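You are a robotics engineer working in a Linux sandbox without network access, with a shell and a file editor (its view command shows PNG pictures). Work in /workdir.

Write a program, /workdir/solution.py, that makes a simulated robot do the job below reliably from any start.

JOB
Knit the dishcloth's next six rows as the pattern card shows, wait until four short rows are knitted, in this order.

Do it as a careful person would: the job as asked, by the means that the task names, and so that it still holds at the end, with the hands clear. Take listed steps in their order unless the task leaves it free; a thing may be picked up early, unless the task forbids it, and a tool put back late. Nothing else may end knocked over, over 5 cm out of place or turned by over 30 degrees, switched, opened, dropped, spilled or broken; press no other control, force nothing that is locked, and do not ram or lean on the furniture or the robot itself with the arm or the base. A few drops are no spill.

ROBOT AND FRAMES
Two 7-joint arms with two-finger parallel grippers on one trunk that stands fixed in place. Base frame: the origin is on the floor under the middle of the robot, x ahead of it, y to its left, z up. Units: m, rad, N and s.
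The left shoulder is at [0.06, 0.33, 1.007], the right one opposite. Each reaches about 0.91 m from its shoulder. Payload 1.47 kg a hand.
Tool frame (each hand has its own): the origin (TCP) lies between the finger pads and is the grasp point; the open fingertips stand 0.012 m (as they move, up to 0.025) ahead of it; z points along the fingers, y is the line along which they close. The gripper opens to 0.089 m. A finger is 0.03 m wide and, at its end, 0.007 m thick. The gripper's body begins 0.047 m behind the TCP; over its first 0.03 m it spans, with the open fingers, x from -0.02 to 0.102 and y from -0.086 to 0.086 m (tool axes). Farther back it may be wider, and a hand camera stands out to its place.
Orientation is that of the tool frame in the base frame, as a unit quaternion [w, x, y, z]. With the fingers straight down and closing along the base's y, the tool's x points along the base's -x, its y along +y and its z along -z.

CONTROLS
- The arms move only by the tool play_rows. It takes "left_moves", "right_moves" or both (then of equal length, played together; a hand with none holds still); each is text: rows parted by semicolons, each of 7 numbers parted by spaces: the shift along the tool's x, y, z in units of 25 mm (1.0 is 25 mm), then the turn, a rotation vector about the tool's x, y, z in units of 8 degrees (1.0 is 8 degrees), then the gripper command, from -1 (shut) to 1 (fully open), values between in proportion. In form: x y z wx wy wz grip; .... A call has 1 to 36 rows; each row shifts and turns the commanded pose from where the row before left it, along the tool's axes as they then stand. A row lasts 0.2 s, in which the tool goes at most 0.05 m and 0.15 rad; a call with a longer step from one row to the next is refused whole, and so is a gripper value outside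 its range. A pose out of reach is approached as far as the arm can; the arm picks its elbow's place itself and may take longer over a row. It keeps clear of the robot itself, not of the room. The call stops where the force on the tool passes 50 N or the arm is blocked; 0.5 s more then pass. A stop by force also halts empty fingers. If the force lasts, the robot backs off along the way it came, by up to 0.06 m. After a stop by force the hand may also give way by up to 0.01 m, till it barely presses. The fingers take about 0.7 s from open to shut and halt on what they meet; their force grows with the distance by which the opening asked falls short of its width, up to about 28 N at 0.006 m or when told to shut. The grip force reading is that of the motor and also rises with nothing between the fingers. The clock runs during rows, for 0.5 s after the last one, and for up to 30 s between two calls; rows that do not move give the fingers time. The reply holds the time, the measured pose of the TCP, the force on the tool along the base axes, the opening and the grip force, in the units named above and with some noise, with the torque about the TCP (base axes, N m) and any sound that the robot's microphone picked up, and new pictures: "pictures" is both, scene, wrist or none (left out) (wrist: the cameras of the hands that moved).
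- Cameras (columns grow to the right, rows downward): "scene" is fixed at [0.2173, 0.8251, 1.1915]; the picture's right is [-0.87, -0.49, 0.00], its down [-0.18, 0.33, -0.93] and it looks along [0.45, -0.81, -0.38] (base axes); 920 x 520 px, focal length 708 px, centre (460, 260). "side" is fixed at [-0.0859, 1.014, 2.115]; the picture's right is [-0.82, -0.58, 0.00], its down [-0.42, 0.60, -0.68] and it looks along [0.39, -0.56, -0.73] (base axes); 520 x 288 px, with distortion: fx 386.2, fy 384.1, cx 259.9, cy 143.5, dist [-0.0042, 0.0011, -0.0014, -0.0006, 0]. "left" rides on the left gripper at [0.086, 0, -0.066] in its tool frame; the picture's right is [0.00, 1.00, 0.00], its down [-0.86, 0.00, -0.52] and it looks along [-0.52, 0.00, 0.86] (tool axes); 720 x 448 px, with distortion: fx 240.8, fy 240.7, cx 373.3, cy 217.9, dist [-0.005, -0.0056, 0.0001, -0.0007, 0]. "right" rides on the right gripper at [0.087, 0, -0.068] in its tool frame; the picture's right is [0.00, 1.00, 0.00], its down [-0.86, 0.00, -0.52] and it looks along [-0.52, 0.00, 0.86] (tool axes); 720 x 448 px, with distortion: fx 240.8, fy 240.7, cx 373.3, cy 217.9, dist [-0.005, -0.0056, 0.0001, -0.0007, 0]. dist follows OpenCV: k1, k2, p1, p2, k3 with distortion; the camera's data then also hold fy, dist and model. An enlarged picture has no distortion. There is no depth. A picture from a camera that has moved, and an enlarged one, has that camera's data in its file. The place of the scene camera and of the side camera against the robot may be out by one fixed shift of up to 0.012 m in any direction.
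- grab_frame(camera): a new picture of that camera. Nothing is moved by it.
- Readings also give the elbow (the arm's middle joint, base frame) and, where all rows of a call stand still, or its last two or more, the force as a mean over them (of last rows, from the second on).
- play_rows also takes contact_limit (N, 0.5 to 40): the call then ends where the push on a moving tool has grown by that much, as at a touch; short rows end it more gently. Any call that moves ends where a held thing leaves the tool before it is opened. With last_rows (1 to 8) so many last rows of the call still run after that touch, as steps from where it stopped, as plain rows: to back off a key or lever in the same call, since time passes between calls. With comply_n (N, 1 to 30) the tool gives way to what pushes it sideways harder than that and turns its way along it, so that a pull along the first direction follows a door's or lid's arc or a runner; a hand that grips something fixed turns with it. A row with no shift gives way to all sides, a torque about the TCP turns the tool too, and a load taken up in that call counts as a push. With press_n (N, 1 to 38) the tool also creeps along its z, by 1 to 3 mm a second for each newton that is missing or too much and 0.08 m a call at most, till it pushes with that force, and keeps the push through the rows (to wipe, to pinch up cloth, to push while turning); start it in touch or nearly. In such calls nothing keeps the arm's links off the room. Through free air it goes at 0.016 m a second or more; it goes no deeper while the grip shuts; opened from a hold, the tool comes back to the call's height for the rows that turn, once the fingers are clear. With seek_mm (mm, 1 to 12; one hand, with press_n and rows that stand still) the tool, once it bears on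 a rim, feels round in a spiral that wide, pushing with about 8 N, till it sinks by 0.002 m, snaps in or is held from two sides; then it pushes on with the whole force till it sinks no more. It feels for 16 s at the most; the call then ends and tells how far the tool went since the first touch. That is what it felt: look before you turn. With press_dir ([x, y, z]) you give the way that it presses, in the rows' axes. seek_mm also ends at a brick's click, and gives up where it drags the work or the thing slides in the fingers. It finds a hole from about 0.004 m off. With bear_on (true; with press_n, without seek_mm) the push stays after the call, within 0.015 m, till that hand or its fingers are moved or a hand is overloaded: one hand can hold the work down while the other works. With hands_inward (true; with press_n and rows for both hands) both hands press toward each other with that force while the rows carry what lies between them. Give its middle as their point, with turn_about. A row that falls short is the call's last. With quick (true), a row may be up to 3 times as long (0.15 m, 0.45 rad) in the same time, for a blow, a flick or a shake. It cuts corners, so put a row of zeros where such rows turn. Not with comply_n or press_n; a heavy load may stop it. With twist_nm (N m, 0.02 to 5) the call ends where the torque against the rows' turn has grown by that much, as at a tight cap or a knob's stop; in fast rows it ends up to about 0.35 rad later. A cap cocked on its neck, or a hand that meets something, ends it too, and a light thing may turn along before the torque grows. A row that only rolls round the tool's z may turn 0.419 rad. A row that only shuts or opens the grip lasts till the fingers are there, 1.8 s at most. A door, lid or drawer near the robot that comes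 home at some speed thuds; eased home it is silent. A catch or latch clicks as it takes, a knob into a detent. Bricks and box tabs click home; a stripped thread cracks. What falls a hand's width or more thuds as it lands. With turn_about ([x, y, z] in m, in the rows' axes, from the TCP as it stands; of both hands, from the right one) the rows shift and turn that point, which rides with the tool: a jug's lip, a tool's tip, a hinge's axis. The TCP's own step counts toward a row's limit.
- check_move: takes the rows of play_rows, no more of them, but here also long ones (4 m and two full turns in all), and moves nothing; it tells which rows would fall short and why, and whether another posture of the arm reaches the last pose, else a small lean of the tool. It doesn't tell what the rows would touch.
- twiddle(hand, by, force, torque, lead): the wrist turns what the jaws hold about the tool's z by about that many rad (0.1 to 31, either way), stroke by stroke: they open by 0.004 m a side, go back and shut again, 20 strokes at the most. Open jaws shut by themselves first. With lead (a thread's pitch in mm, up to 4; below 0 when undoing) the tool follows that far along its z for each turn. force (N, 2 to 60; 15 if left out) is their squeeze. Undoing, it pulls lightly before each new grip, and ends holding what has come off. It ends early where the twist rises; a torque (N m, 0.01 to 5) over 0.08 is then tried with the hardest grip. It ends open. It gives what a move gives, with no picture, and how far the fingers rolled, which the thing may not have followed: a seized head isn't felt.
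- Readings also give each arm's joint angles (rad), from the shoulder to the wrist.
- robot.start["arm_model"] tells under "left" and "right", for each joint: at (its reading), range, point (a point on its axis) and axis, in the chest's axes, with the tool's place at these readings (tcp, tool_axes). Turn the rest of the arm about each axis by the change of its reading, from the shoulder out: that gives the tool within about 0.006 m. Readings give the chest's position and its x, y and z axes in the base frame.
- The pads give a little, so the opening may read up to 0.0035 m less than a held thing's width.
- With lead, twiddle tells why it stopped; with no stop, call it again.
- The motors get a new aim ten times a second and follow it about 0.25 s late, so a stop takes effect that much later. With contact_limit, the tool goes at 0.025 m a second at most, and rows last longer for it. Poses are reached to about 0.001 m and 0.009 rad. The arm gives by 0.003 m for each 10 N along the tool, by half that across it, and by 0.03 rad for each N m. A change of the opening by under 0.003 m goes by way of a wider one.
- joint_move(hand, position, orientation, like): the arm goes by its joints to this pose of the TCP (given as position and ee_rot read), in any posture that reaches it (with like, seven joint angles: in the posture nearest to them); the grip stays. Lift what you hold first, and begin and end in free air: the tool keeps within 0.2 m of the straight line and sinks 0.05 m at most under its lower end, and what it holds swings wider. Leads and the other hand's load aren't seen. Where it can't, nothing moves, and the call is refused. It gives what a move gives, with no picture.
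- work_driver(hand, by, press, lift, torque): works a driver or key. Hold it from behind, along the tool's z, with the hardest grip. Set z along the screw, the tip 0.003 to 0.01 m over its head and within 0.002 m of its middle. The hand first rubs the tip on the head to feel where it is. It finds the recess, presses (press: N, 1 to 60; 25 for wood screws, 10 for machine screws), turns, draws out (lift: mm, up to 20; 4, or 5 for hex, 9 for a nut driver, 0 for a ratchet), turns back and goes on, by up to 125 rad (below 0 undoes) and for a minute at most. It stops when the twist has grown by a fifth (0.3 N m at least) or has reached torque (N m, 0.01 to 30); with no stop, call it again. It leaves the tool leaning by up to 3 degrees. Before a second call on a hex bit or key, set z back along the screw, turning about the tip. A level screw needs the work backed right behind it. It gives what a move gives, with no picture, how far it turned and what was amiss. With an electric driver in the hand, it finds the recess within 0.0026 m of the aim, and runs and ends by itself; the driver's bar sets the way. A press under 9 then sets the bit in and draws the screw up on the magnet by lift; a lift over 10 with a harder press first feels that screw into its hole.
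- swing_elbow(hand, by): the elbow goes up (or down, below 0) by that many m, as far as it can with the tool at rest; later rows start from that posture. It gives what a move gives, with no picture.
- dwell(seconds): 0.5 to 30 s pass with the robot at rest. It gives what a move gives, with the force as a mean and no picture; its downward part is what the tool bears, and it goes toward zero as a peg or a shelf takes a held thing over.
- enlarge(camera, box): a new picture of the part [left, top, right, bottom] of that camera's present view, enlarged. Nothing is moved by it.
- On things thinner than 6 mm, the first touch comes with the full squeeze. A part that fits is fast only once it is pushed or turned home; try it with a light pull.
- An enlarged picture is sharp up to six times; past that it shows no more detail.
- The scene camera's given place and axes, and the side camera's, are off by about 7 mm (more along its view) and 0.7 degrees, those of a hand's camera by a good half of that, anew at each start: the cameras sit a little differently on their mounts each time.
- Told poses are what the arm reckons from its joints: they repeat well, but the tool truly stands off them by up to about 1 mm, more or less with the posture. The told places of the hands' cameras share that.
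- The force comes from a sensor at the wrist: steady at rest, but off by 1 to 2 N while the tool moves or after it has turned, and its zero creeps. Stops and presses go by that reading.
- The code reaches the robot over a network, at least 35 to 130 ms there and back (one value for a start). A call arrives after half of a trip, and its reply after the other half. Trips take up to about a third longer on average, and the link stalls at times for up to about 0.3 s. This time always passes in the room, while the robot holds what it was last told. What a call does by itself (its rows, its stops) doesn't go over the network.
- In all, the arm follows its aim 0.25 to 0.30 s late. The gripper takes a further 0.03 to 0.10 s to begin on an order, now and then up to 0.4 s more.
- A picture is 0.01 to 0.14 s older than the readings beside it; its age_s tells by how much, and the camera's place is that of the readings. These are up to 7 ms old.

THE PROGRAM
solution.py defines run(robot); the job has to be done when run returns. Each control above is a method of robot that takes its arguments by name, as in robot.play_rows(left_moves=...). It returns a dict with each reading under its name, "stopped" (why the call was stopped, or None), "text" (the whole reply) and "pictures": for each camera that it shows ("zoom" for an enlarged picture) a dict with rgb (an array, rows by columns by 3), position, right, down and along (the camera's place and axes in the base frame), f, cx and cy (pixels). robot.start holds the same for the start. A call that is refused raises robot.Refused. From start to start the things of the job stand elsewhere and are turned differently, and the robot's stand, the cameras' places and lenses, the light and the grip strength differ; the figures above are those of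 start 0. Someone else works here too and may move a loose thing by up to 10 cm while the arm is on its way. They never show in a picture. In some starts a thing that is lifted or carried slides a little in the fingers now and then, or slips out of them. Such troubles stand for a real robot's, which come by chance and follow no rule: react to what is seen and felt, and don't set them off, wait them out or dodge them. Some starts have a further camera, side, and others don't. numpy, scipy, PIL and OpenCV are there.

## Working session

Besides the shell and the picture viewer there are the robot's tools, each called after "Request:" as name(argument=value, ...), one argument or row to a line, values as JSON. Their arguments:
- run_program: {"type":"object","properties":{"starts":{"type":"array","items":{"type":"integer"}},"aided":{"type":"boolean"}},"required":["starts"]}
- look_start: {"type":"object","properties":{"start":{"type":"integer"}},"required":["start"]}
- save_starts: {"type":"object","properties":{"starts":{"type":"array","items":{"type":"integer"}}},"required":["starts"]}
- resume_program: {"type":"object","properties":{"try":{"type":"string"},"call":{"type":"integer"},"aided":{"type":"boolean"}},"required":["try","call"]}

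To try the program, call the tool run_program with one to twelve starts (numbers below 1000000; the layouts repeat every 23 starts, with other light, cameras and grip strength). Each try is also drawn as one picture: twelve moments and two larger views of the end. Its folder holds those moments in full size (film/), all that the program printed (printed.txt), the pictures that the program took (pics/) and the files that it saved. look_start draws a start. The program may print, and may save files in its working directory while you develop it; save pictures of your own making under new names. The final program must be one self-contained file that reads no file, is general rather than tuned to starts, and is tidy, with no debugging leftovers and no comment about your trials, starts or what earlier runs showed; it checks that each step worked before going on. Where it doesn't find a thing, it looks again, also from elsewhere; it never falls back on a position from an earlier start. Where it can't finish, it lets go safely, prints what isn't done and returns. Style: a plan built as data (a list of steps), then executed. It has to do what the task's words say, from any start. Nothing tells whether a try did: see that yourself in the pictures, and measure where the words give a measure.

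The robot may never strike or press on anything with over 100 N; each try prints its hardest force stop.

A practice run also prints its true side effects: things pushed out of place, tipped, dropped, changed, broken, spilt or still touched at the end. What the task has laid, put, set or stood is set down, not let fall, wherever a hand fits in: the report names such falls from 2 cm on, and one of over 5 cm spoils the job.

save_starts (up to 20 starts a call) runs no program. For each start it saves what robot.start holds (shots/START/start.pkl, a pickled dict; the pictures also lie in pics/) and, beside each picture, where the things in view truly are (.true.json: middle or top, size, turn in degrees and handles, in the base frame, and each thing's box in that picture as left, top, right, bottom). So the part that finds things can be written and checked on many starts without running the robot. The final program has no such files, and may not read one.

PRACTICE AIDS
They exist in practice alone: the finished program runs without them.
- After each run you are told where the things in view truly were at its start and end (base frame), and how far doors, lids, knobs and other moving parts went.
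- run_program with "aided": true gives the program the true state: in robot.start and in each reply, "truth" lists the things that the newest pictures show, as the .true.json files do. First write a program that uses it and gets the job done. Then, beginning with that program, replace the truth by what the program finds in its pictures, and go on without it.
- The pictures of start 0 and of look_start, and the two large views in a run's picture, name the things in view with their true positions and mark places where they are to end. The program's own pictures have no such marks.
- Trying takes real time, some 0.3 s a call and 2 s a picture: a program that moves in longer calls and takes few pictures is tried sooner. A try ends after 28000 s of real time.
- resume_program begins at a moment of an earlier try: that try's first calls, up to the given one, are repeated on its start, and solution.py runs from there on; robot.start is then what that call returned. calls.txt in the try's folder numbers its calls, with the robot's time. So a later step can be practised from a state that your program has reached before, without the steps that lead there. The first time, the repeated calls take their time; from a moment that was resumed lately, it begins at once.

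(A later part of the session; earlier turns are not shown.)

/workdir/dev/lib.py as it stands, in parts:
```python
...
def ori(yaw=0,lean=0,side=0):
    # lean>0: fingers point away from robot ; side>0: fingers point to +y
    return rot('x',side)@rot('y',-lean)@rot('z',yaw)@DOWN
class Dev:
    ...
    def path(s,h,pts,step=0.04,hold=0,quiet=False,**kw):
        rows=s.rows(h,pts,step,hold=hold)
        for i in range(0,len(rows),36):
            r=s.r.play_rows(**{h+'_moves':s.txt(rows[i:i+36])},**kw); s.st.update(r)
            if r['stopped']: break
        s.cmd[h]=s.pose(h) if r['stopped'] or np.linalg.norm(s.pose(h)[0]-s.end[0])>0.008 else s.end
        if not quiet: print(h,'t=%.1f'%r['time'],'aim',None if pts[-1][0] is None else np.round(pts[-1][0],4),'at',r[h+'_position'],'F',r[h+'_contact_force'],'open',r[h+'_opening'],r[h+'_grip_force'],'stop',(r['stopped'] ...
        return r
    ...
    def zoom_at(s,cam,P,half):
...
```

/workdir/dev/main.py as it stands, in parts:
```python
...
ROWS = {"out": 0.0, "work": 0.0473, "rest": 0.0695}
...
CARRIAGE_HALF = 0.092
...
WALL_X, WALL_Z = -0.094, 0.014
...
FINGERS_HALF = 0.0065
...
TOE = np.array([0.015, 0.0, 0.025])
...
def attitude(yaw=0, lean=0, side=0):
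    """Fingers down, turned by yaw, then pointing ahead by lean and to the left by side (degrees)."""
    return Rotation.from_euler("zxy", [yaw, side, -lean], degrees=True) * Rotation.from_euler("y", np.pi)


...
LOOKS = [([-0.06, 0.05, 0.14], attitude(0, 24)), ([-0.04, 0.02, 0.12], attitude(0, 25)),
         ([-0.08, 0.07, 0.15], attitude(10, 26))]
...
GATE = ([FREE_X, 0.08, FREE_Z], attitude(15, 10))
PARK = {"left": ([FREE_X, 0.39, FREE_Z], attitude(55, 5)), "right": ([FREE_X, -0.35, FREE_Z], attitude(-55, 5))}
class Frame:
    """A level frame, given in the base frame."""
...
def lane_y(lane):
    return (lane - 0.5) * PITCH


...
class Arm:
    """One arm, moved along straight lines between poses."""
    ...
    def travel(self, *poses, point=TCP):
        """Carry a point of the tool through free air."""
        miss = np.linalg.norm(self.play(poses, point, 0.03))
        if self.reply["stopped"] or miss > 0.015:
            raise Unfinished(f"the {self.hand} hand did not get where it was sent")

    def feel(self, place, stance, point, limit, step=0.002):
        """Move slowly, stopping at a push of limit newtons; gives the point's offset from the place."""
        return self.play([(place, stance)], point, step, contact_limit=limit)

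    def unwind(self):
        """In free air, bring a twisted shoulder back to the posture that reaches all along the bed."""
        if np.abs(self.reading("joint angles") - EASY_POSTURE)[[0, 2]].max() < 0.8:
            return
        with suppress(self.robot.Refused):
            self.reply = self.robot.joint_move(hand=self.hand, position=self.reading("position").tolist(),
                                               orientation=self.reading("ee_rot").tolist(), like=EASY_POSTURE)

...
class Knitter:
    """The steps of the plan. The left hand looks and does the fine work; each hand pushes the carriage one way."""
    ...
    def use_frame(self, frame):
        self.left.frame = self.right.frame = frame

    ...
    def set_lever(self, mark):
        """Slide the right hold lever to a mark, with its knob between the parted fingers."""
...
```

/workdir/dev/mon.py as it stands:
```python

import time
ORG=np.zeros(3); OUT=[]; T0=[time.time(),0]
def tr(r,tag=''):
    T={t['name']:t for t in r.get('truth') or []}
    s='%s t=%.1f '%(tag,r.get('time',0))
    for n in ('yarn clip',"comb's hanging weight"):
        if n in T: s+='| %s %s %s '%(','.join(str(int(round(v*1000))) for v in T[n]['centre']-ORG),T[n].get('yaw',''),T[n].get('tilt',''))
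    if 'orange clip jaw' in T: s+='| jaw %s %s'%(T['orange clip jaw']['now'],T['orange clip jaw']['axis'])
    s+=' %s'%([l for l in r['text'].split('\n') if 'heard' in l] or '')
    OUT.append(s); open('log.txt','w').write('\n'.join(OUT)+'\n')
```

Request:
run_program(
  starts=[24,49,47,3],
  aided=true,
)

```text
start 24: the program ran to its end; ended at 105 s after 31 calls; force stops 0; side effects: none; picture: runs/025_start24/film.png
truly, at the start (base frame, m): knitting machine middle [0.575, 0.0, 0.736], turned -90.0 degrees; forty-fifth right needle middle [0.605, -0.289, 0.795], slid to 0.0 (shut 0.0, open 0.07); forty-fourth right needle middle [0.606, -0.283, 0.795], slid to 0.0 (shut 0.0, open 0.07); forty-sixth right needle middle [0.605, -0.296, 0.795], slid to 0.0 (shut 0.0, open 0.07); forty-third right needle middle [0.606, -0.276, 0.795], slid to 0.0 (shut 0.0, open 0.07); forty-seventh right needle middle [0.605, -0.302, 0.795], slid to 0.0 (shut 0.0, open 0.07); forty-second right needle middle [0.606, -0.27, 0.795], slid to 0.0 (shut 0.0, open 0.07); forty-eighth right needle middle [0.605, -0.309, 0.795], slid to 0.0 (shut 0.0, open 0.07); forty-first right needle middle [0.606, -0.263, 0.795], slid to 0.0 (shut 0.0, open 0.07); forty-ninth right needle middle [0.605, -0.315, 0.795], slid to 0.0 (shut 0.0, open 0.07); fortieth right needle middle [0.606, -0.257, 0.795], slid to 0.0 (shut 0.0, open 0.07); fiftieth right needle middle [0.605, -0.322, 0.795], slid to 0.0 (shut 0.0, open 0.07); thirty-ninth right needle middle [0.606, -0.25, 0.795], slid to 0.0 (shut 0.0, open 0.07); fifty-first right needle middle [0.605, -0.328, 0.795], slid to 0.0 (shut 0.0, open 0.07); thirty-eighth right needle middle [0.606, -0.244, 0.795],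 slid to 0.0 (shut 0.0, open 0.07); fifty-second right needle middle [0.605, -0.335, 0.795], slid to 0.0 (shut 0.0, open 0.07)
truly, at the end (base frame, m): knitting machine middle [0.575, 0.0, 0.736], turned -90.0 degrees; waste yarn tail middle [0.519, 0.004, 0.698]; cast-on comb middle [0.506, 0.02, 0.72], turned -90.0 degrees; orange clip jaw middle [0.522, 0.001, 0.673], turned to -0.0 degrees (shut 0.0, open 44.0); yarn clip middle [0.519, 0.005, 0.67], turned -167.0 degrees; comb's hanging weight middle [0.508, 0.015, 0.668], turned -88.0 degrees; knitting middle [0.508, 0.048, 0.756], its own corners [[0.508, 0.078, 0.717], [0.508, -0.003, 0.745], [0.508, 0.0, 0.781], [0.508, 0.096, 0.781]], 14% lying open; first left needle middle [0.558, 0.003, 0.795], slid to 0.0472 (shut 0.0, open 0.07); second left needle middle [0.558, 0.01, 0.795], slid to 0.0472 (shut 0.0, open 0.07); carriage middle [0.544, 0.002, 0.813], slid to -0.0022 (shut -0.44, open 0.44); third left needle middle [0.559, 0.016, 0.795], slid to 0.0468 (shut 0.0, open 0.07); fourth left needle middle [0.566, 0.023, 0.795], slid to 0.0398 (shut 0.0, open 0.07); right hold lever middle [0.574, -0.077, 0.805], slid to 0.013 (shut 0.0, open 0.013); fifth left needle middle [0.573, 0.029, 0.795], slid to 0.0327 (shut 0.0, open 0.07); stitch dial middle [0.551, 0.002, 0.834], turned to 120.0 degrees (shut 0.0, open 240.0); sixth left needle middle [0.58, 0.036, 0.795], slid to 0.0257 (shut 0.0, open 0.07)
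truly, parts that move: forty-fifth right needle slides from 0 (shut) to 70 (open) mm: 0 at the start, 0 to 0 on the way, 0 at the end; forty-fourth right needle slides from 0 (shut) to 70 (open) mm: 0 at the start, 0 to 0 on the way, 0 at the end; forty-sixth right needle slides from 0 (shut) to 70 (open) mm: 0 at the start, 0 to 0 on the way, 0 at the end; forty-third right needle slides from 0 (shut) to 70 (open) mm: 0 at the start, 0 to 0 on the way, 0 at the end; forty-seventh right needle slides from 0 (shut) to 70 (open) mm: 0 at the start, 0 to 0 on the way, 0 at the end; forty-second right needle slides from 0 (shut) to 70 (open) mm: 0 at the start, 0 to 0 on the way, 0 at the end; forty-eighth right needle slides from 0 (shut) to 70 (open) mm: 0 at the start, 0 to 0 on the way, 0 at the end; forty-first right needle slides from 0 (shut) to 70 (open) mm: 0 at the start, 0 to 0 on the way, 0 at the end

start 49: the program crashed; ended at 76 s after 21 calls; force stops 0; side effects: none; picture: runs/025_start49/film.png
truly, at the start (base frame, m): knitting machine middle [0.625, -0.05, 0.736], turned -90.0 degrees; stitch dial middle [0.601, 0.226, 0.834], turned to 120.0 degrees (shut 0.0, open 240.0); carriage handle middle [0.637, 0.226, 0.861], turned to 0.0 degrees (shut 0.0, open 80.0); carriage middle [0.594, 0.226, 0.813], slid to -0.276 (shut -0.44, open 0.44); right hold lever middle [0.637, 0.147, 0.805], slid to 0.0 (shut 0.0, open 0.013); fourteenth left needle middle [0.586, 0.038, 0.795], slid to 0.0695 (shut 0.0, open 0.07); thirteenth left needle middle [0.586, 0.031, 0.795], slid to 0.0695 (shut 0.0, open 0.07); twelfth left needle middle [0.586, 0.025, 0.795], slid to 0.0695 (shut 0.0, open 0.07); right slip lever middle [0.663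, 0.127, 0.816], slid to 0.0 (shut 0.0, open 0.013); eleventh left needle middle [0.586, 0.018, 0.795], slid to 0.0695 (shut 0.0, open 0.07); tenth left needle middle [0.586, 0.012, 0.795], slid to 0.0695 (shut 0.0, open 0.07); ninth left needle middle [0.586, 0.005, 0.795], slid to 0.0695 (shut 0.0, open 0.07); eighth left needle middle [0.586, -0.001, 0.795], slid to 0.0695 (shut 0.0, open 0.07); left hold lever middle [0.637, 0.304, 0.805], slid to 0.0 (shut 0.0, open 0.013); seventh left needle middle [0.586, -0.008, 0.795], slid to 0.0695 (shut 0.0, open 0.07); sixth left needle middle [0.586, -0.014, 0.795], slid to 0.0695 (shut 0.0, open 0.07)
truly, at the end (base frame, m): knitting machine middle [0.625, -0.05, 0.736], turned -90.0 degrees; yarn clip middle [0.56, -0.046, 0.695], turned -150.0 degrees; orange clip jaw middle [0.566, -0.046, 0.697], turned to 16.6 degrees (shut 0.0, open 44.0); waste yarn tail middle [0.569, -0.044, 0.705]; cast-on comb middle [0.556, -0.03, 0.72], turned -90.0 degrees; comb's hanging weight middle [0.558, -0.035, 0.668], turned -90.0 degrees; knitting middle [0.557, -0.002, 0.756], its own corners [[0.558, 0.028, 0.717], [0.558, -0.053, 0.745], [0.558, -0.05, 0.781], [0.558, 0.046, 0.781]], 18% lying open; first left needle middle [0.586, -0.047, 0.795], slid to 0.0695 (shut 0.0, open 0.07); second left needle middle [0.586, -0.04, 0.795], slid to 0.0695 (shut 0.0, open 0.07); third left needle middle [0.586, -0.034, 0.795], slid to 0.0695 (shut 0.0, open 0.07); fourth left needle middle [0.586, -0.027, 0.795], slid to 0.0695 (shut 0.0, open 0.07); fifth left needle middle [0.586, -0.021, 0.795], slid to 0.0695 (shut 0.0, open 0.07); sixth left needle middle [0.586, -0.014, 0.795], slid to 0.0695 (shut 0.0, open 0.07); seventh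 left needle middle [0.586, -0.008, 0.795], slid to 0.0695 (shut 0.0, open 0.07); eighth left needle middle [0.586, -0.001, 0.795], slid to 0.0695 (shut 0.0, open 0.07); ninth left needle middle [0.586, 0.005, 0.795], slid to 0.0695 (shut 0.0, open 0.07)
truly, parts that move: stitch dial turns from 0 (shut) to 240 (open) degrees: 120 at the start, 120 to 120 on the way, 120 at the end; carriage handle turns from 0 (shut) to 80 (open) degrees: 0 at the start, 0 to 0 on the way, 0 at the end; carriage slides from -440 (shut) to 440 (open) mm: -276 at the start, -276 to -276 on the way, -276 at the end; right hold lever slides from 0 (shut) to 13 (open) mm: 0 at the start, 0 to 13 on the way, 13 at the end; fourteenth left needle slides from 0 (shut) to 70 (open) mm: 69.5 at the start, 69.5 to 69.5 on the way, 69.5 at the end; thirteenth left needle slides from 0 (shut) to 70 (open) mm: 69.5 at the start, 69.5 to 69.5 on the way, 69.5 at the end; twelfth left needle slides from 0 (shut) to 70 (open) mm: 69.5 at the start, 69.5 to 69.5 on the way, 69.5 at the end; right slip lever slides from 0 (shut) to 13 (open) mm: 0 at the start, 0 to 0 on the way, 0 at the end
Traceback (most recent call last):
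  File "solution.py", line 678, in run
    arm.travel(GATE,PARK['left']); tr(arm.reply,'pushed'); arm.travel(([WALL_X,y0,0.12],stance),point=corner); arm.unwind(); arm.travel(([WALL_X,y0,WALL_Z],stance),point=corner)
    ~~~~~~~~~~^^^^^^^^^^^^^^^^^^^
  File "solution.py", line 320, in travel
    raise Unfinished(f"the {self.hand} hand did not get where it was sent")
<run_path>.Unfinished: the left hand did not get where it was sent

start 47: the program crashed; ended at 74 s after 21 calls; force stops 0; side effects: none; picture: runs/025_start47/film.png
truly, at the start (base frame, m): knitting machine middle [0.575, 0.0, 0.736], turned -90.0 degrees; carriage handle middle [0.587, 0.276, 0.861], turned to 0.0 degrees (shut 0.0, open 80.0); fourteenth left needle middle [0.536, 0.088, 0.795], slid to 0.0695 (shut 0.0, open 0.07); stitch dial middle [0.551, 0.276, 0.834], turned to 120.0 degrees (shut 0.0, open 240.0); thirteenth left needle middle [0.536, 0.081, 0.795], slid to 0.0695 (shut 0.0, open 0.07); twelfth left needle middle [0.536, 0.075, 0.795], slid to 0.0695 (shut 0.0, open 0.07); eleventh left needle middle [0.536, 0.068, 0.795], slid to 0.0695 (shut 0.0, open 0.07); tenth left needle middle [0.536, 0.062, 0.795], slid to 0.0695 (shut 0.0, open 0.07); ninth left needle middle [0.536, 0.055, 0.795], slid to 0.0695 (shut 0.0, open 0.07); eighth left needle middle [0.536, 0.049, 0.795], slid to 0.0695 (shut 0.0, open 0.07); seventh left needle middle [0.536, 0.042, 0.795], slid to 0.0695 (shut 0.0, open 0.07); right hold lever middle [0.587, 0.197, 0.805], slid to 0.0 (shut 0.0, open 0.013); carriage middle [0.544, 0.276, 0.813], slid to -0.276 (shut -0.44, open 0.44); sixth left needle middle [0.536, 0.036, 0.795], slid to 0.0695 (shut 0.0, open 0.07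); right slip lever middle [0.613, 0.177, 0.816], slid to 0.0 (shut 0.0, open 0.013); fifth left needle middle [0.536, 0.029, 0.795], slid to 0.0695 (shut 0.0, open 0.07)
truly, at the end (base frame, m): knitting machine middle [0.575, 0.0, 0.736], turned -90.0 degrees; yarn clip middle [0.51, 0.004, 0.695], turned -150.0 degrees; orange clip jaw middle [0.516, 0.004, 0.697], turned to 16.6 degrees (shut 0.0, open 44.0); cast-on comb middle [0.506, 0.02, 0.72], turned -90.0 degrees; comb's hanging weight middle [0.508, 0.015, 0.668], turned -90.0 degrees; knitting middle [0.507, 0.048, 0.756], its own corners [[0.508, 0.078, 0.717], [0.508, -0.003, 0.745], [0.508, 0.0, 0.781], [0.508, 0.096, 0.781]], 18% lying open; first left needle middle [0.536, 0.003, 0.795], slid to 0.0695 (shut 0.0, open 0.07); second left needle middle [0.536, 0.01, 0.795], slid to 0.0695 (shut 0.0, open 0.07); third left needle middle [0.536, 0.016, 0.795], slid to 0.0695 (shut 0.0, open 0.07); fourth left needle middle [0.536, 0.023, 0.795], slid to 0.0695 (shut 0.0, open 0.07); fifth left needle middle [0.536, 0.029, 0.795], slid to 0.0695 (shut 0.0, open 0.07); ninth left needle middle [0.536, 0.055, 0.795], slid to 0.0695 (shut 0.0, open 0.07); tenth left needle middle [0.536, 0.062, 0.795], slid to 0.0695 (shut 0.0, open 0.07); sixth left needle middle [0.536, 0.036, 0.795], slid to 0.0695 (shut 0.0, open 0.07); eighth left needle middle [0.536, 0.049, 0.795], slid to 0.0695 (shut 0.0, open 0.07); eleventh left needle middle [0.536, 0.068, 0.795], slid to 0.0695 (shut 0.0, open 0.07)
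truly, parts that move: carriage handle turns from 0 (shut) to 80 (open) degrees: 0 at the start, 0 to 0 on the way, 0 at the end; fourteenth left needle slides from 0 (shut) to 70 (open) mm: 69.5 at the start, 69.5 to 69.5 on the way, 69.5 at the end; stitch dial turns from 0 (shut) to 240 (open) degrees: 120 at the start, 120 to 120 on the way, 120 at the end; thirteenth left needle slides from 0 (shut) to 70 (open) mm: 69.5 at the start, 69.5 to 69.5 on the way, 69.5 at the end; twelfth left needle slides from 0 (shut) to 70 (open) mm: 69.5 at the start, 69.5 to 69.5 on the way, 69.5 at the end; eleventh left needle slides from 0 (shut) to 70 (open) mm: 69.5 at the start, 69.5 to 69.5 on the way, 69.5 at the end; tenth left needle slides from 0 (shut) to 70 (open) mm: 69.5 at the start, 69.5 to 69.5 on the way, 69.5 at the end; ninth left needle slides from 0 (shut) to 70 (open) mm: 69.5 at the start, 69.5 to 69.5 on the way, 69.5 at the end
Traceback (most recent call last):
  File "solution.py", line 678, in run
    arm.travel(GATE,PARK['left']); tr(arm.reply,'pushed'); arm.travel(([WALL_X,y0,0.12],stance),point=corner); arm.unwind(); arm.travel(([WALL_X,y0,WALL_Z],stance),point=corner)
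    ~~~~~~~~~~^^^^^^^^^^^^^^^^^^^
  File "solution.py", line 320, in travel
    raise Unfinished(f"the {self.hand} hand did not get where it was sent")
<run_path>.Unfinished: the left hand did not get where it was sent

start 3: the program ran to its end; ended at 103 s after 31 calls; force stops 0; side effects: comb weight tipped; comb weight on the floor; comb clip on the floor; picture: runs/025_start3/film.png
truly, at the start (base frame, m): knitting machine middle [0.625, -0.05, 0.736], turned -90.0 degrees; stitch dial middle [0.601, 0.226, 0.834], turned to 120.0 degrees (shut 0.0, open 240.0); carriage handle middle [0.637, 0.226, 0.861], turned to 0.0 degrees (shut 0.0, open 80.0); carriage middle [0.594, 0.226, 0.813], slid to -0.276 (shut -0.44, open 0.44); twenty-fourth right needle middle [0.656, -0.203, 0.795], slid to 0.0 (shut 0.0, open 0.07); twenty-fifth right needle middle [0.656, -0.209, 0.795], slid to 0.0 (shut 0.0, open 0.07); twenty-third right needle middle [0.656, -0.196, 0.795], slid to 0.0 (shut 0.0, open 0.07); twenty-sixth right needle middle [0.656, -0.216, 0.795], slid to 0.0 (shut 0.0, open 0.07); twenty-second right needle middle [0.656, -0.19, 0.795], slid to 0.0 (shut 0.0, open 0.07); twenty-seventh right needle middle [0.656, -0.222, 0.795], slid to 0.0 (shut 0.0, open 0.07); twenty-first right needle middle [0.656, -0.183, 0.795], slid to 0.0 (shut 0.0, open 0.07); twenty-eighth right needle middle [0.656, -0.229, 0.795], slid to 0.0 (shut 0.0, open 0.07); twentieth right needle middle [0.656, -0.177, 0.795], slid to 0.0 (shut 0.0, open 0.07); twenty-ninth right needle middle [0.656, -0.235, 0.795], slid to 0.0 (shut 0.0, open 0.07); nineteenth right needle middle [0.656, -0.17, 0.795], slid to 0.0 (shut 0.0, open 0.07); thirtieth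 right needle middle [0.656, -0.242, 0.795], slid to 0.0 (shut 0.0, open 0.07)
truly, at the end (base frame, m): knitting machine middle [0.625, -0.05, 0.736], turned -90.0 degrees; waste yarn tail middle [0.564, -0.038, 0.699]; cast-on comb middle [0.556, -0.031, 0.72], turned -90.0 degrees; knitting middle [0.558, -0.003, 0.756], its own corners [[0.557, 0.027, 0.717], [0.558, -0.053, 0.746], [0.558, -0.05, 0.781], [0.558, 0.046, 0.781]], 14% lying open; first left needle middle [0.608, -0.047, 0.795], slid to 0.0472 (shut 0.0, open 0.07); second left needle middle [0.608, -0.04, 0.795], slid to 0.0472 (shut 0.0, open 0.07); carriage middle [0.594, -0.046, 0.813], slid to -0.0039 (shut -0.44, open 0.44); third left needle middle [0.608, -0.034, 0.795], slid to 0.0472 (shut 0.0, open 0.07); fourth left needle middle [0.614, -0.027, 0.795], slid to 0.0417 (shut 0.0, open 0.07); right hold lever middle [0.624, -0.125, 0.805], slid to 0.013 (shut 0.0, open 0.013); fifth left needle middle [0.621, -0.021, 0.795], slid to 0.0346 (shut 0.0, open 0.07); stitch dial middle [0.601, -0.046, 0.834], turned to 120.0 degrees (shut 0.0, open 240.0); sixth left needle middle [0.628, -0.014, 0.795], slid to 0.0276 (shut 0.0, open 0.07); seventh left needle middle [0.635, -0.008, 0.795], slid to 0.0205 (shut 0.0, open 0.07); eighth left needle middle [0.64, -0.001, 0.795], slid to 0.0157 (shut 0.0, open 0.07); ninth left needle middle [0.64, 0.005, 0.795], slid to 0.0157 (shut 0.0, open 0.07)
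truly, parts that move: stitch dial turns from 0 (shut) to 240 (open) degrees: 120 at the start, 120 to 120 on the way, 120 at the end; carriage handle turns from 0 (shut) to 80 (open) degrees: 0 at the start, 0 to 0 on the way, 0 at the end; carriage slides from -440 (shut) to 440 (open) mm: -276 at the start, -276 to -3.9 on the way, -3.9 at the end; twenty-fourth right needle slides from 0 (shut) to 70 (open) mm: 0 at the start, 0 to 0 on the way, 0 at the end; twenty-fifth right needle slides from 0 (shut) to 70 (open) mm: 0 at the start, 0 to 0 on the way, 0 at the end; twenty-third right needle slides from 0 (shut) to 70 (open) mm: 0 at the start, 0 to 0 on the way, 0 at the end; twenty-sixth right needle slides from 0 (shut) to 70 (open) mm: 0 at the start, 0 to 0 on the way, 0 at the end; twenty-second right needle slides from 0 (shut) to 70 (open) mm: 0 at the start, 0 to 0 on the way, 0 at the end
```

```bash
cd /workdir; for f in runs/025_*/log.txt; do echo $f; cut -c1-170 $f; done
```

```text
runs/025_start24/log.txt
start t=0.0 | -69,-8,700 124.0 110 | -67,15,668 -91.0 0 | jaw 17.3 [-0.01, 0.94, -0.35] 
pushed t=77.9 | -56,5,670 -167.0 58 | -67,15,668 -88.0 0 | jaw -0.0 [0.4, 0.75, 0.52] 
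208 real 10.3 t=87.6 | -56,5,670 -167.0 58 | -67,15,668 -88.0 0 | jaw -0.0 [0.4, 0.75, 0.52] 
200 real 4.4 t=89.0 | -56,5,670 -167.0 59 | -67,15,668 -88.0 0 | jaw -0.0 [0.4, 0.75, 0.52] 
190 real 5.6 t=90.4 | -56,5,670 -167.0 59 | -67,15,668 -88.0 0 | jaw -0.0 [0.4, 0.75, 0.52] 
170 real 5.9 t=92.2 | -56,5,670 -167.0 59 | -67,15,668 -88.0 0 | jaw -0.0 [0.4, 0.76, 0.52] 
0 real 28.2 t=100.0 | -56,5,670 -167.0 59 | -67,15,668 -88.0 0 | jaw -0.0 [0.41, 0.75, 0.51] 
passed t=104.6 | -56,5,670 -167.0 59 | -67,15,668 -88.0 0 | jaw -0.0 [0.42, 0.75, 0.51] 
runs/025_start3/log.txt
start t=0.0 | -69,-8,700 124.0 110 | -67,15,668 -91.0 0 | jaw 17.3 [-0.01, 0.94, -0.35] 
pushed t=78.2  
208 real 5.5 t=86.1  
200 real 2.4 t=87.5  
190 real 1.7 t=88.9  
170 real 3.8 t=90.7  
0 real 21.7 t=98.5  
passed t=103.1  
runs/025_start47/log.txt
start t=0.0 | -69,-8,700 124.0 110 | -67,15,668 -91.0 0 | jaw 17.3 [-0.01, 0.94, -0.35] 
runs/025_start49/log.txt
start t=0.0 | -69,-8,700 124.0 110 | -67,15,668 -91.0 0 | jaw 17.3 [-0.01, 0.94, -0.35] 
```

```bash
cd /workdir; for s in 3 47; do cat runs/025_start$s/calls.txt | tr '\n' ';' | sed 's/play_rows//g'; echo; done; python - <<'E'
import cv2,numpy as np
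a=cv2.imread('/workdir/runs/025_start3/film.png')[:600]; b=cv2.imread('/workdir/runs/025_start47/film.png')[400:]
cv2.imwrite('/workdir/pics/a.png',np.vstack([a,b]))
E
```

```text
1 2.2 s ;2 4.0 s ;3 7.6 s ;4 7.7 s enlarge;5 9.7 s ;6 12.5 s ;7 14.9 s ;8 21.9 s ;9 29.1 s ;10 36.9 s ;11 37.6 s ;12 44.5 s ;13 51.8 s ;14 53.6 s ;15 57.6 s ;16 59.6 s ;17 62.4 s ;18 68.2 s ;19 70.0 s ;20 71.4 s ;21 73.2 s ;22 78.2 s ;23 79.8 s ;24 81.6 s ;25 86.1 s ;26 87.5 s ;27 88.9 s ;28 90.7 s ;29 98.5 s ;30 100.3 s ;31 103.1 s ;
1 1.8 s ;2 3.7 s ;3 7.3 s ;4 7.4 s enlarge;5 9.4 s ;6 12.2 s ;7 14.7 s ;8 21.9 s ;9 28.8 s ;10 36.2 s ;11 43.4 s ;12 51.2 s ;13 53.0 s ;14 57.1 s ;15 59.1 s ;16 61.9 s ;17 67.3 s ;18 69.2 s ;19 70.6 s ;20 72.4 s ;21 74.0 s ;
```

View /workdir/pics/a.png

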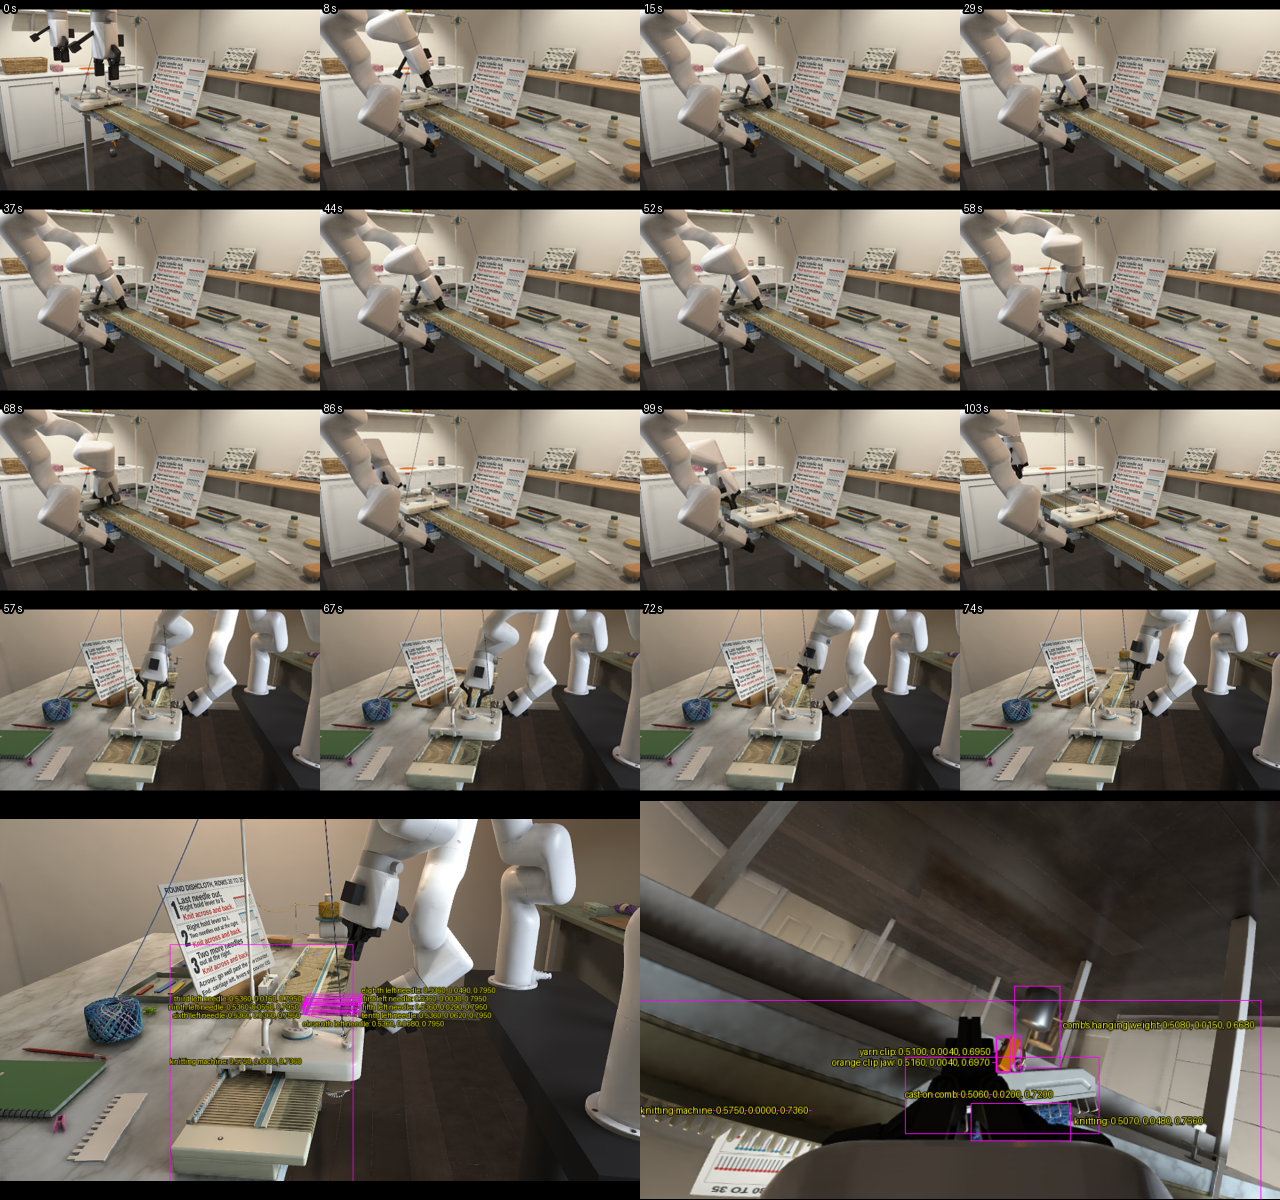

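```bash
cd /workdir; python - <<'E'
import cv2,numpy as np,glob
F=sorted(glob.glob('/workdir/runs/025_start3/film/*.png'))[:8]
ims=[]
for f in F:
    im=cv2.imread(f); h,w=im.shape[:2]
    p=cv2.resize(im[int(h*.6):int(h*.98),int(w*.24):int(w*.44)],(320,340),interpolation=cv2.INTER_CUBIC); cv2.putText(p,f.split('_')[-1],(5,20),0,0.6,(0,255,255),2); ims.append(p)
cv2.imwrite('/workdir/pics/a.png',np.vstack([np.hstack(ims[:4]),np.hstack(ims[4:])]))
E
```

```text
(no output)
```

View /workdir/pics/a.png

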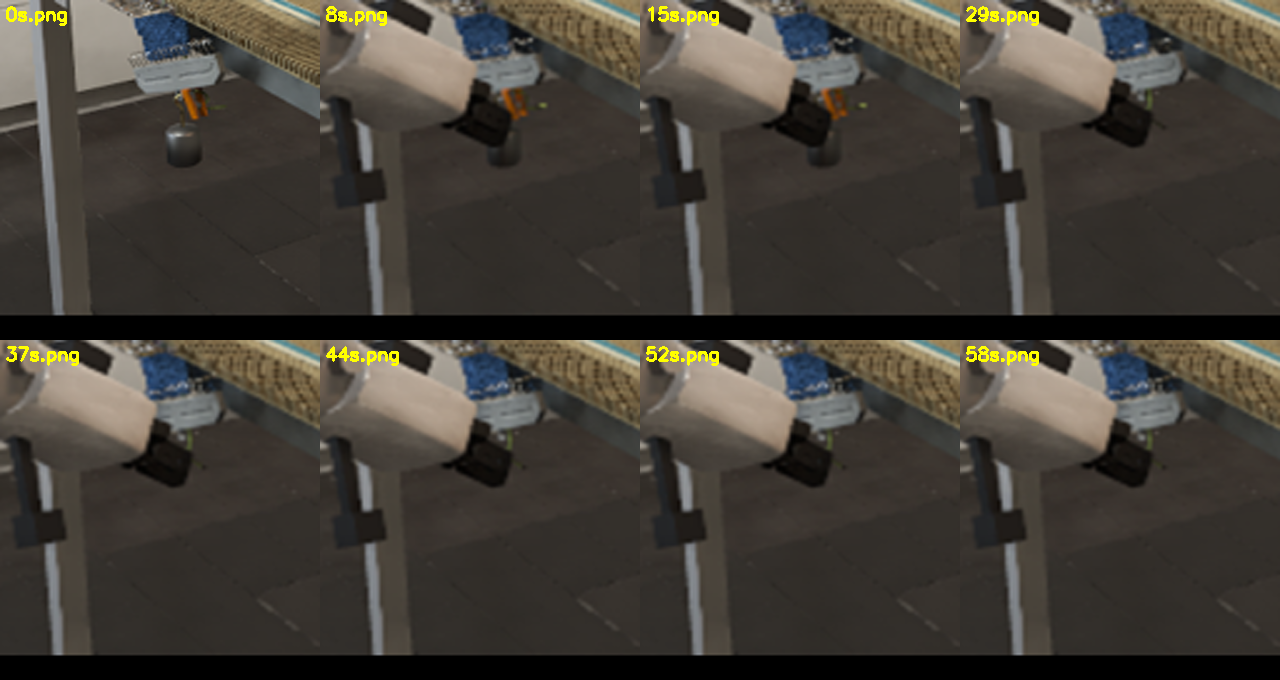

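```bash
cd /workdir; cat > dev/x11.py <<'E'
def run(robot):
    M=np.array([0.575,0,0]); ORG[:]=M
    robot.start['pictures']=dict(left=robot.grab_frame(camera='left')['pictures']['left'])
    arm=Arm(robot,'left'); arm.frame=Frame([0.572,0.0,0.8039],np.radians(-0.25))
    d=Dev(robot); C=M+[-0.066,0.006,0.698]
    d.path('right',[(M+[-0.215,-0.2,0.92],ori(0,30),-1),(M+[-0.17,-0.12,0.74],ori(30,50),-1),(M+[-0.115,-0.045,0.71],ori(55,45),-1)],hold=2)
    tr(d.zoom_at('right',C,0.02),'start')
    arm.feel([0.0025,lane_y(15),-0.0055],attitude(0,28),TOE,5); tr(arm.reply,'pushed')
    tr(d.zoom_at('right',C,0.02),'zoom')
    for i in range(150):
        tr(robot.check_move(left_moves='0 0 0 0 0 0 -1'),'%d'%i)
    tr(robot.dwell(seconds=0.5))
    tr(d.zoom_at('right',C,0.02),'zoom')
E
sed -i "s/for n in ('yarn clip',\"comb's hanging weight\")/for n in ('yarn clip','cast-on comb',\"comb's hanging weight\")/" dev/mon.py
cat dev/main.py dev/lib.py dev/mon.py dev/x11.py > solution.py
```

```text
(no output)
```

Request:
resume_program(
  try="014_start24",
  call=20,
  aided=true,
)

```text
start 24: the program ran to its end; ended at 49 s after 158 calls; force stops 0; side effects: needle L15 is still touched; needle L14 is still touched; picture: runs/026_start24/film.png
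truly, at the start (base frame, m): knitting machine middle [0.575, 0.0, 0.736], turned -90.0 degrees; forty-fifth right needle middle [0.605, -0.289, 0.795], slid to 0.0 (shut 0.0, open 0.07); forty-fourth right needle middle [0.606, -0.283, 0.795], slid to 0.0 (shut 0.0, open 0.07); forty-sixth right needle middle [0.605, -0.296, 0.795], slid to 0.0 (shut 0.0, open 0.07); forty-third right needle middle [0.606, -0.276, 0.795], slid to 0.0 (shut 0.0, open 0.07); forty-seventh right needle middle [0.605, -0.302, 0.795], slid to 0.0 (shut 0.0, open 0.07); forty-second right needle middle [0.606, -0.27, 0.795], slid to 0.0 (shut 0.0, open 0.07); forty-eighth right needle middle [0.605, -0.309, 0.795], slid to 0.0 (shut 0.0, open 0.07); forty-first right needle middle [0.606, -0.263, 0.795], slid to 0.0 (shut 0.0, open 0.07); forty-ninth right needle middle [0.605, -0.315, 0.795], slid to 0.0 (shut 0.0, open 0.07); fortieth right needle middle [0.606, -0.257, 0.795], slid to 0.0 (shut 0.0, open 0.07); fiftieth right needle middle [0.605, -0.322, 0.795], slid to 0.0 (shut 0.0, open 0.07); thirty-ninth right needle middle [0.606, -0.25, 0.795], slid to 0.0 (shut 0.0, open 0.07); fifty-first right needle middle [0.605, -0.328, 0.795], slid to 0.0 (shut 0.0, open 0.07); thirty-eighth right needle middle [0.606, -0.244, 0.795], slid to 0.0 (shut 0.0, open 0.07); fifty-second right needle middle [0.605, -0.335, 0.795], slid to 0.0 (shut 0.0, open 0.07)
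truly, at the end (base frame, m): knitting machine middle [0.575, 0.0, 0.736], turned -90.0 degrees; sixteenth left needle middle [0.606, 0.101, 0.795], slid to 0.0 (shut 0.0, open 0.07); seventeenth left needle middle [0.606, 0.107, 0.795], slid to 0.0 (shut 0.0, open 0.07); eighteenth left needle middle [0.606, 0.114, 0.795], slid to 0.0 (shut 0.0, open 0.07); nineteenth left needle middle [0.606, 0.12, 0.795], slid to 0.0 (shut 0.0, open 0.07); fifteenth left needle middle [0.536, 0.094, 0.795], slid to 0.0695 (shut 0.0, open 0.07); twentieth left needle middle [0.606, 0.127, 0.795], slid to 0.0 (shut 0.0, open 0.07); fourteenth left needle middle [0.536, 0.088, 0.795], slid to 0.0695 (shut 0.0, open 0.07); thirteenth left needle middle [0.536, 0.081, 0.795], slid to 0.0695 (shut 0.0, open 0.07); twelfth left needle middle [0.536, 0.075, 0.795], slid to 0.0695 (shut 0.0, open 0.07); twenty-first left needle middle [0.606, 0.133, 0.795], slid to 0.0 (shut 0.0, open 0.07); eleventh left needle middle [0.536, 0.068, 0.795], slid to 0.0695 (shut 0.0, open 0.07); tenth left needle middle [0.536, 0.062, 0.795], slid to 0.0695 (shut 0.0, open 0.07); twenty-second left needle middle [0.606, 0.14, 0.795], slid to 0.0 (shut 0.0, open 0.07); ninth left needle middle [0.536, 0.055, 0.795], slid to 0.0695 (shut 0.0, open 0.07); twenty-third left needle middle [0.606, 0.146, 0.795], slid to 0.0 (shut 0.0, open 0.07)
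truly, parts that move: forty-fifth right needle slides from 0 (shut) to 70 (open) mm: 0 at the start, 0 to 0 on the way, 0 at the end; forty-fourth right needle slides from 0 (shut) to 70 (open) mm: 0 at the start, 0 to 0 on the way, 0 at the end; forty-sixth right needle slides from 0 (shut) to 70 (open) mm: 0 at the start, 0 to 0 on the way, 0 at the end; forty-third right needle slides from 0 (shut) to 70 (open) mm: 0 at the start, 0 to 0 on the way, 0 at the end; forty-seventh right needle slides from 0 (shut) to 70 (open) mm: 0 at the start, 0 to 0 on the way, 0 at the end; forty-second right needle slides from 0 (shut) to 70 (open) mm: 0 at the start, 0 to 0 on the way, 0 at the end; forty-eighth right needle slides from 0 (shut) to 70 (open) mm: 0 at the start, 0 to 0 on the way, 0 at the end; forty-first right needle slides from 0 (shut) to 70 (open) mm: 0 at the start, 0 to 0 on the way, 0 at the end
right t=31.9 aim [ 0.46  -0.045  0.71 ] at [0.4599, -0.0453, 0.7091] F [0.0, 0.3, -0.1] open 0.0 22.9 stop  []
```

```bash
cd /workdir; cut -c1-170 runs/026_start24/log.txt | uniq -f 2 -c | head -30; python - <<'E'
import glob,cv2,json,numpy as np
F=sorted(glob.glob('runs/026_start24/pics/*_zoom.png'))
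cv2.imwrite('pics/a.png',np.hstack([cv2.imread(f)[::-1,::-1][:,100:620] for f in F]))
E
```

```text
      1 start t=0.0 | -69,-8,700 124.0 110 | -69,20,720 -91.0 22  
    152 pushed t=38.4  
      1  t=48.5  
      1 zoom t=0.0  
```

View /workdir/pics/a.png

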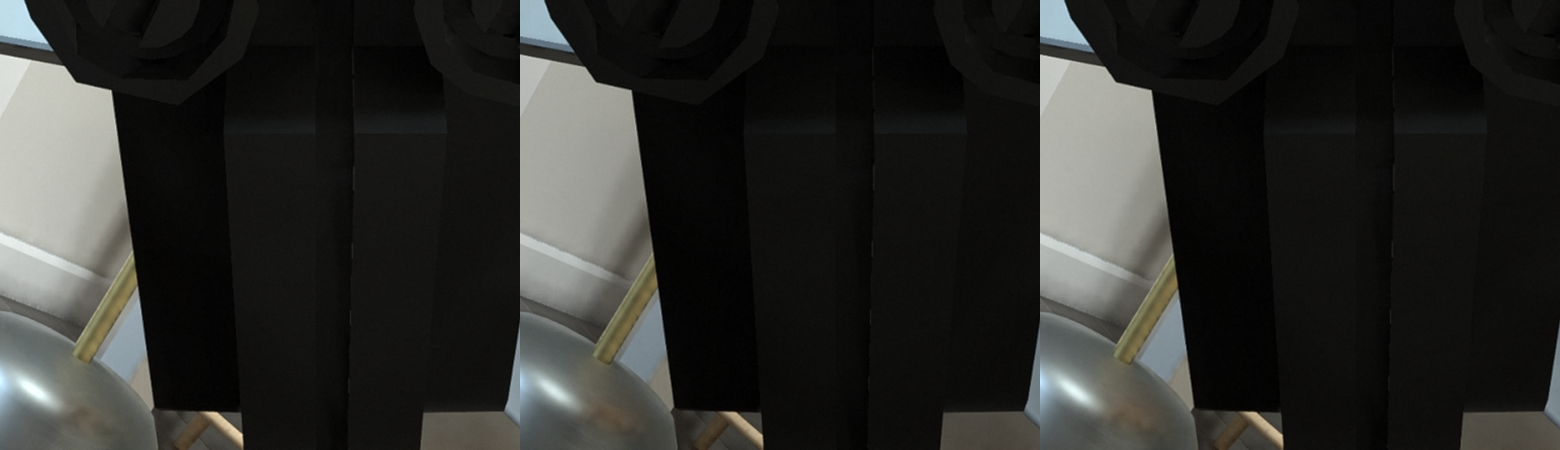

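```bash
cd /workdir; cat > dev/x12.py <<'E'
_play=Arm.play
def play(s,poses,point,step,**o):
    m=_play(s,poses,point,step,**o)
    if 'thud' in s.reply['text']: tr(s.reply,'THUD %s'%np.round(np.array(poses[-1][0])*1000))
    return m
Arm.play=play
def setup(robot):
    M=np.array([t for t in robot.start['truth'] if t['name']=='knitting machine'][0]['centre']); M[2]=0; ORG[:]=M
    k=Knitter(robot); k.bed=Frame(M+[-0.0025,0.0,0.8035],0); k.use_frame(k.bed); k.carriage=0.276
    k.find_carriage=lambda near:None
    k.right.travel(PARK['right']); k.left.travel(GATE); k.left.unwind(); k.left.travel(LOOKS[0])
    return k,M
def look(k,M,tag):
    d=Dev(k.robot); d.st.update(k.right.reply)
    d.path('right',[(M+[-0.215,-0.2,0.92],ori(0,30),-1),(M+[-0.155,-0.09,0.74],ori(30,50),-1)],hold=2,quiet=True)
    tr(d.zoom_at('right',M+[-0.066,0.006,0.698],0.05),tag)
def first_pass(k,end=-0.06):
    arm=k.left
    stance=attitude(65,15,-15); corner=TOE-[0,FINGERS_HALF,0]; y0=k.carriage+0.112
    arm.travel(GATE,PARK['left']); arm.travel(([WALL_X,y0,0.12],stance),point=corner); arm.unwind(); arm.travel(([WALL_X,y0,WALL_Z],stance),point=corner)
    arm.feel([WALL_X,end+CARRIAGE_HALF,WALL_Z],stance,corner,30,step=0.016)
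    arm.travel(([WALL_X,end+0.12,WALL_Z],stance),([WALL_X,end+0.12,0.1],stance),point=corner); arm.travel(PARK['left'])
def push(k,step):
    arm=k.left; stance=attitude(0,28); y=lane_y(15)
    behind, front, low = ROWS["work"] + 0.008, ROWS["out"] + 0.0025, -0.0055
    arm.travel(([0.03, y, 0.03], stance), point=TOE)
    arm.feel([behind, y, 0.008], stance, TOE, 3, step=0.004)
    arm.feel([behind, y, low], stance, TOE, 3)
    arm.feel([front,y,low],stance,TOE,5,step=step)
    x=front+0.007
    arm.travel(([x, y, low + 0.003], stance), ([x, y, 0.02], stance), ([0.0, y, 0.05], stance), point=TOE)
def run(robot):
    k,M=setup(robot); push(k,0.005); k.set_lever('II'); first_pass(k); look(k,M,'passed')
E
cat dev/main.py dev/lib.py dev/mon.py dev/x12.py > solution.py
```

```text
(no output)
```

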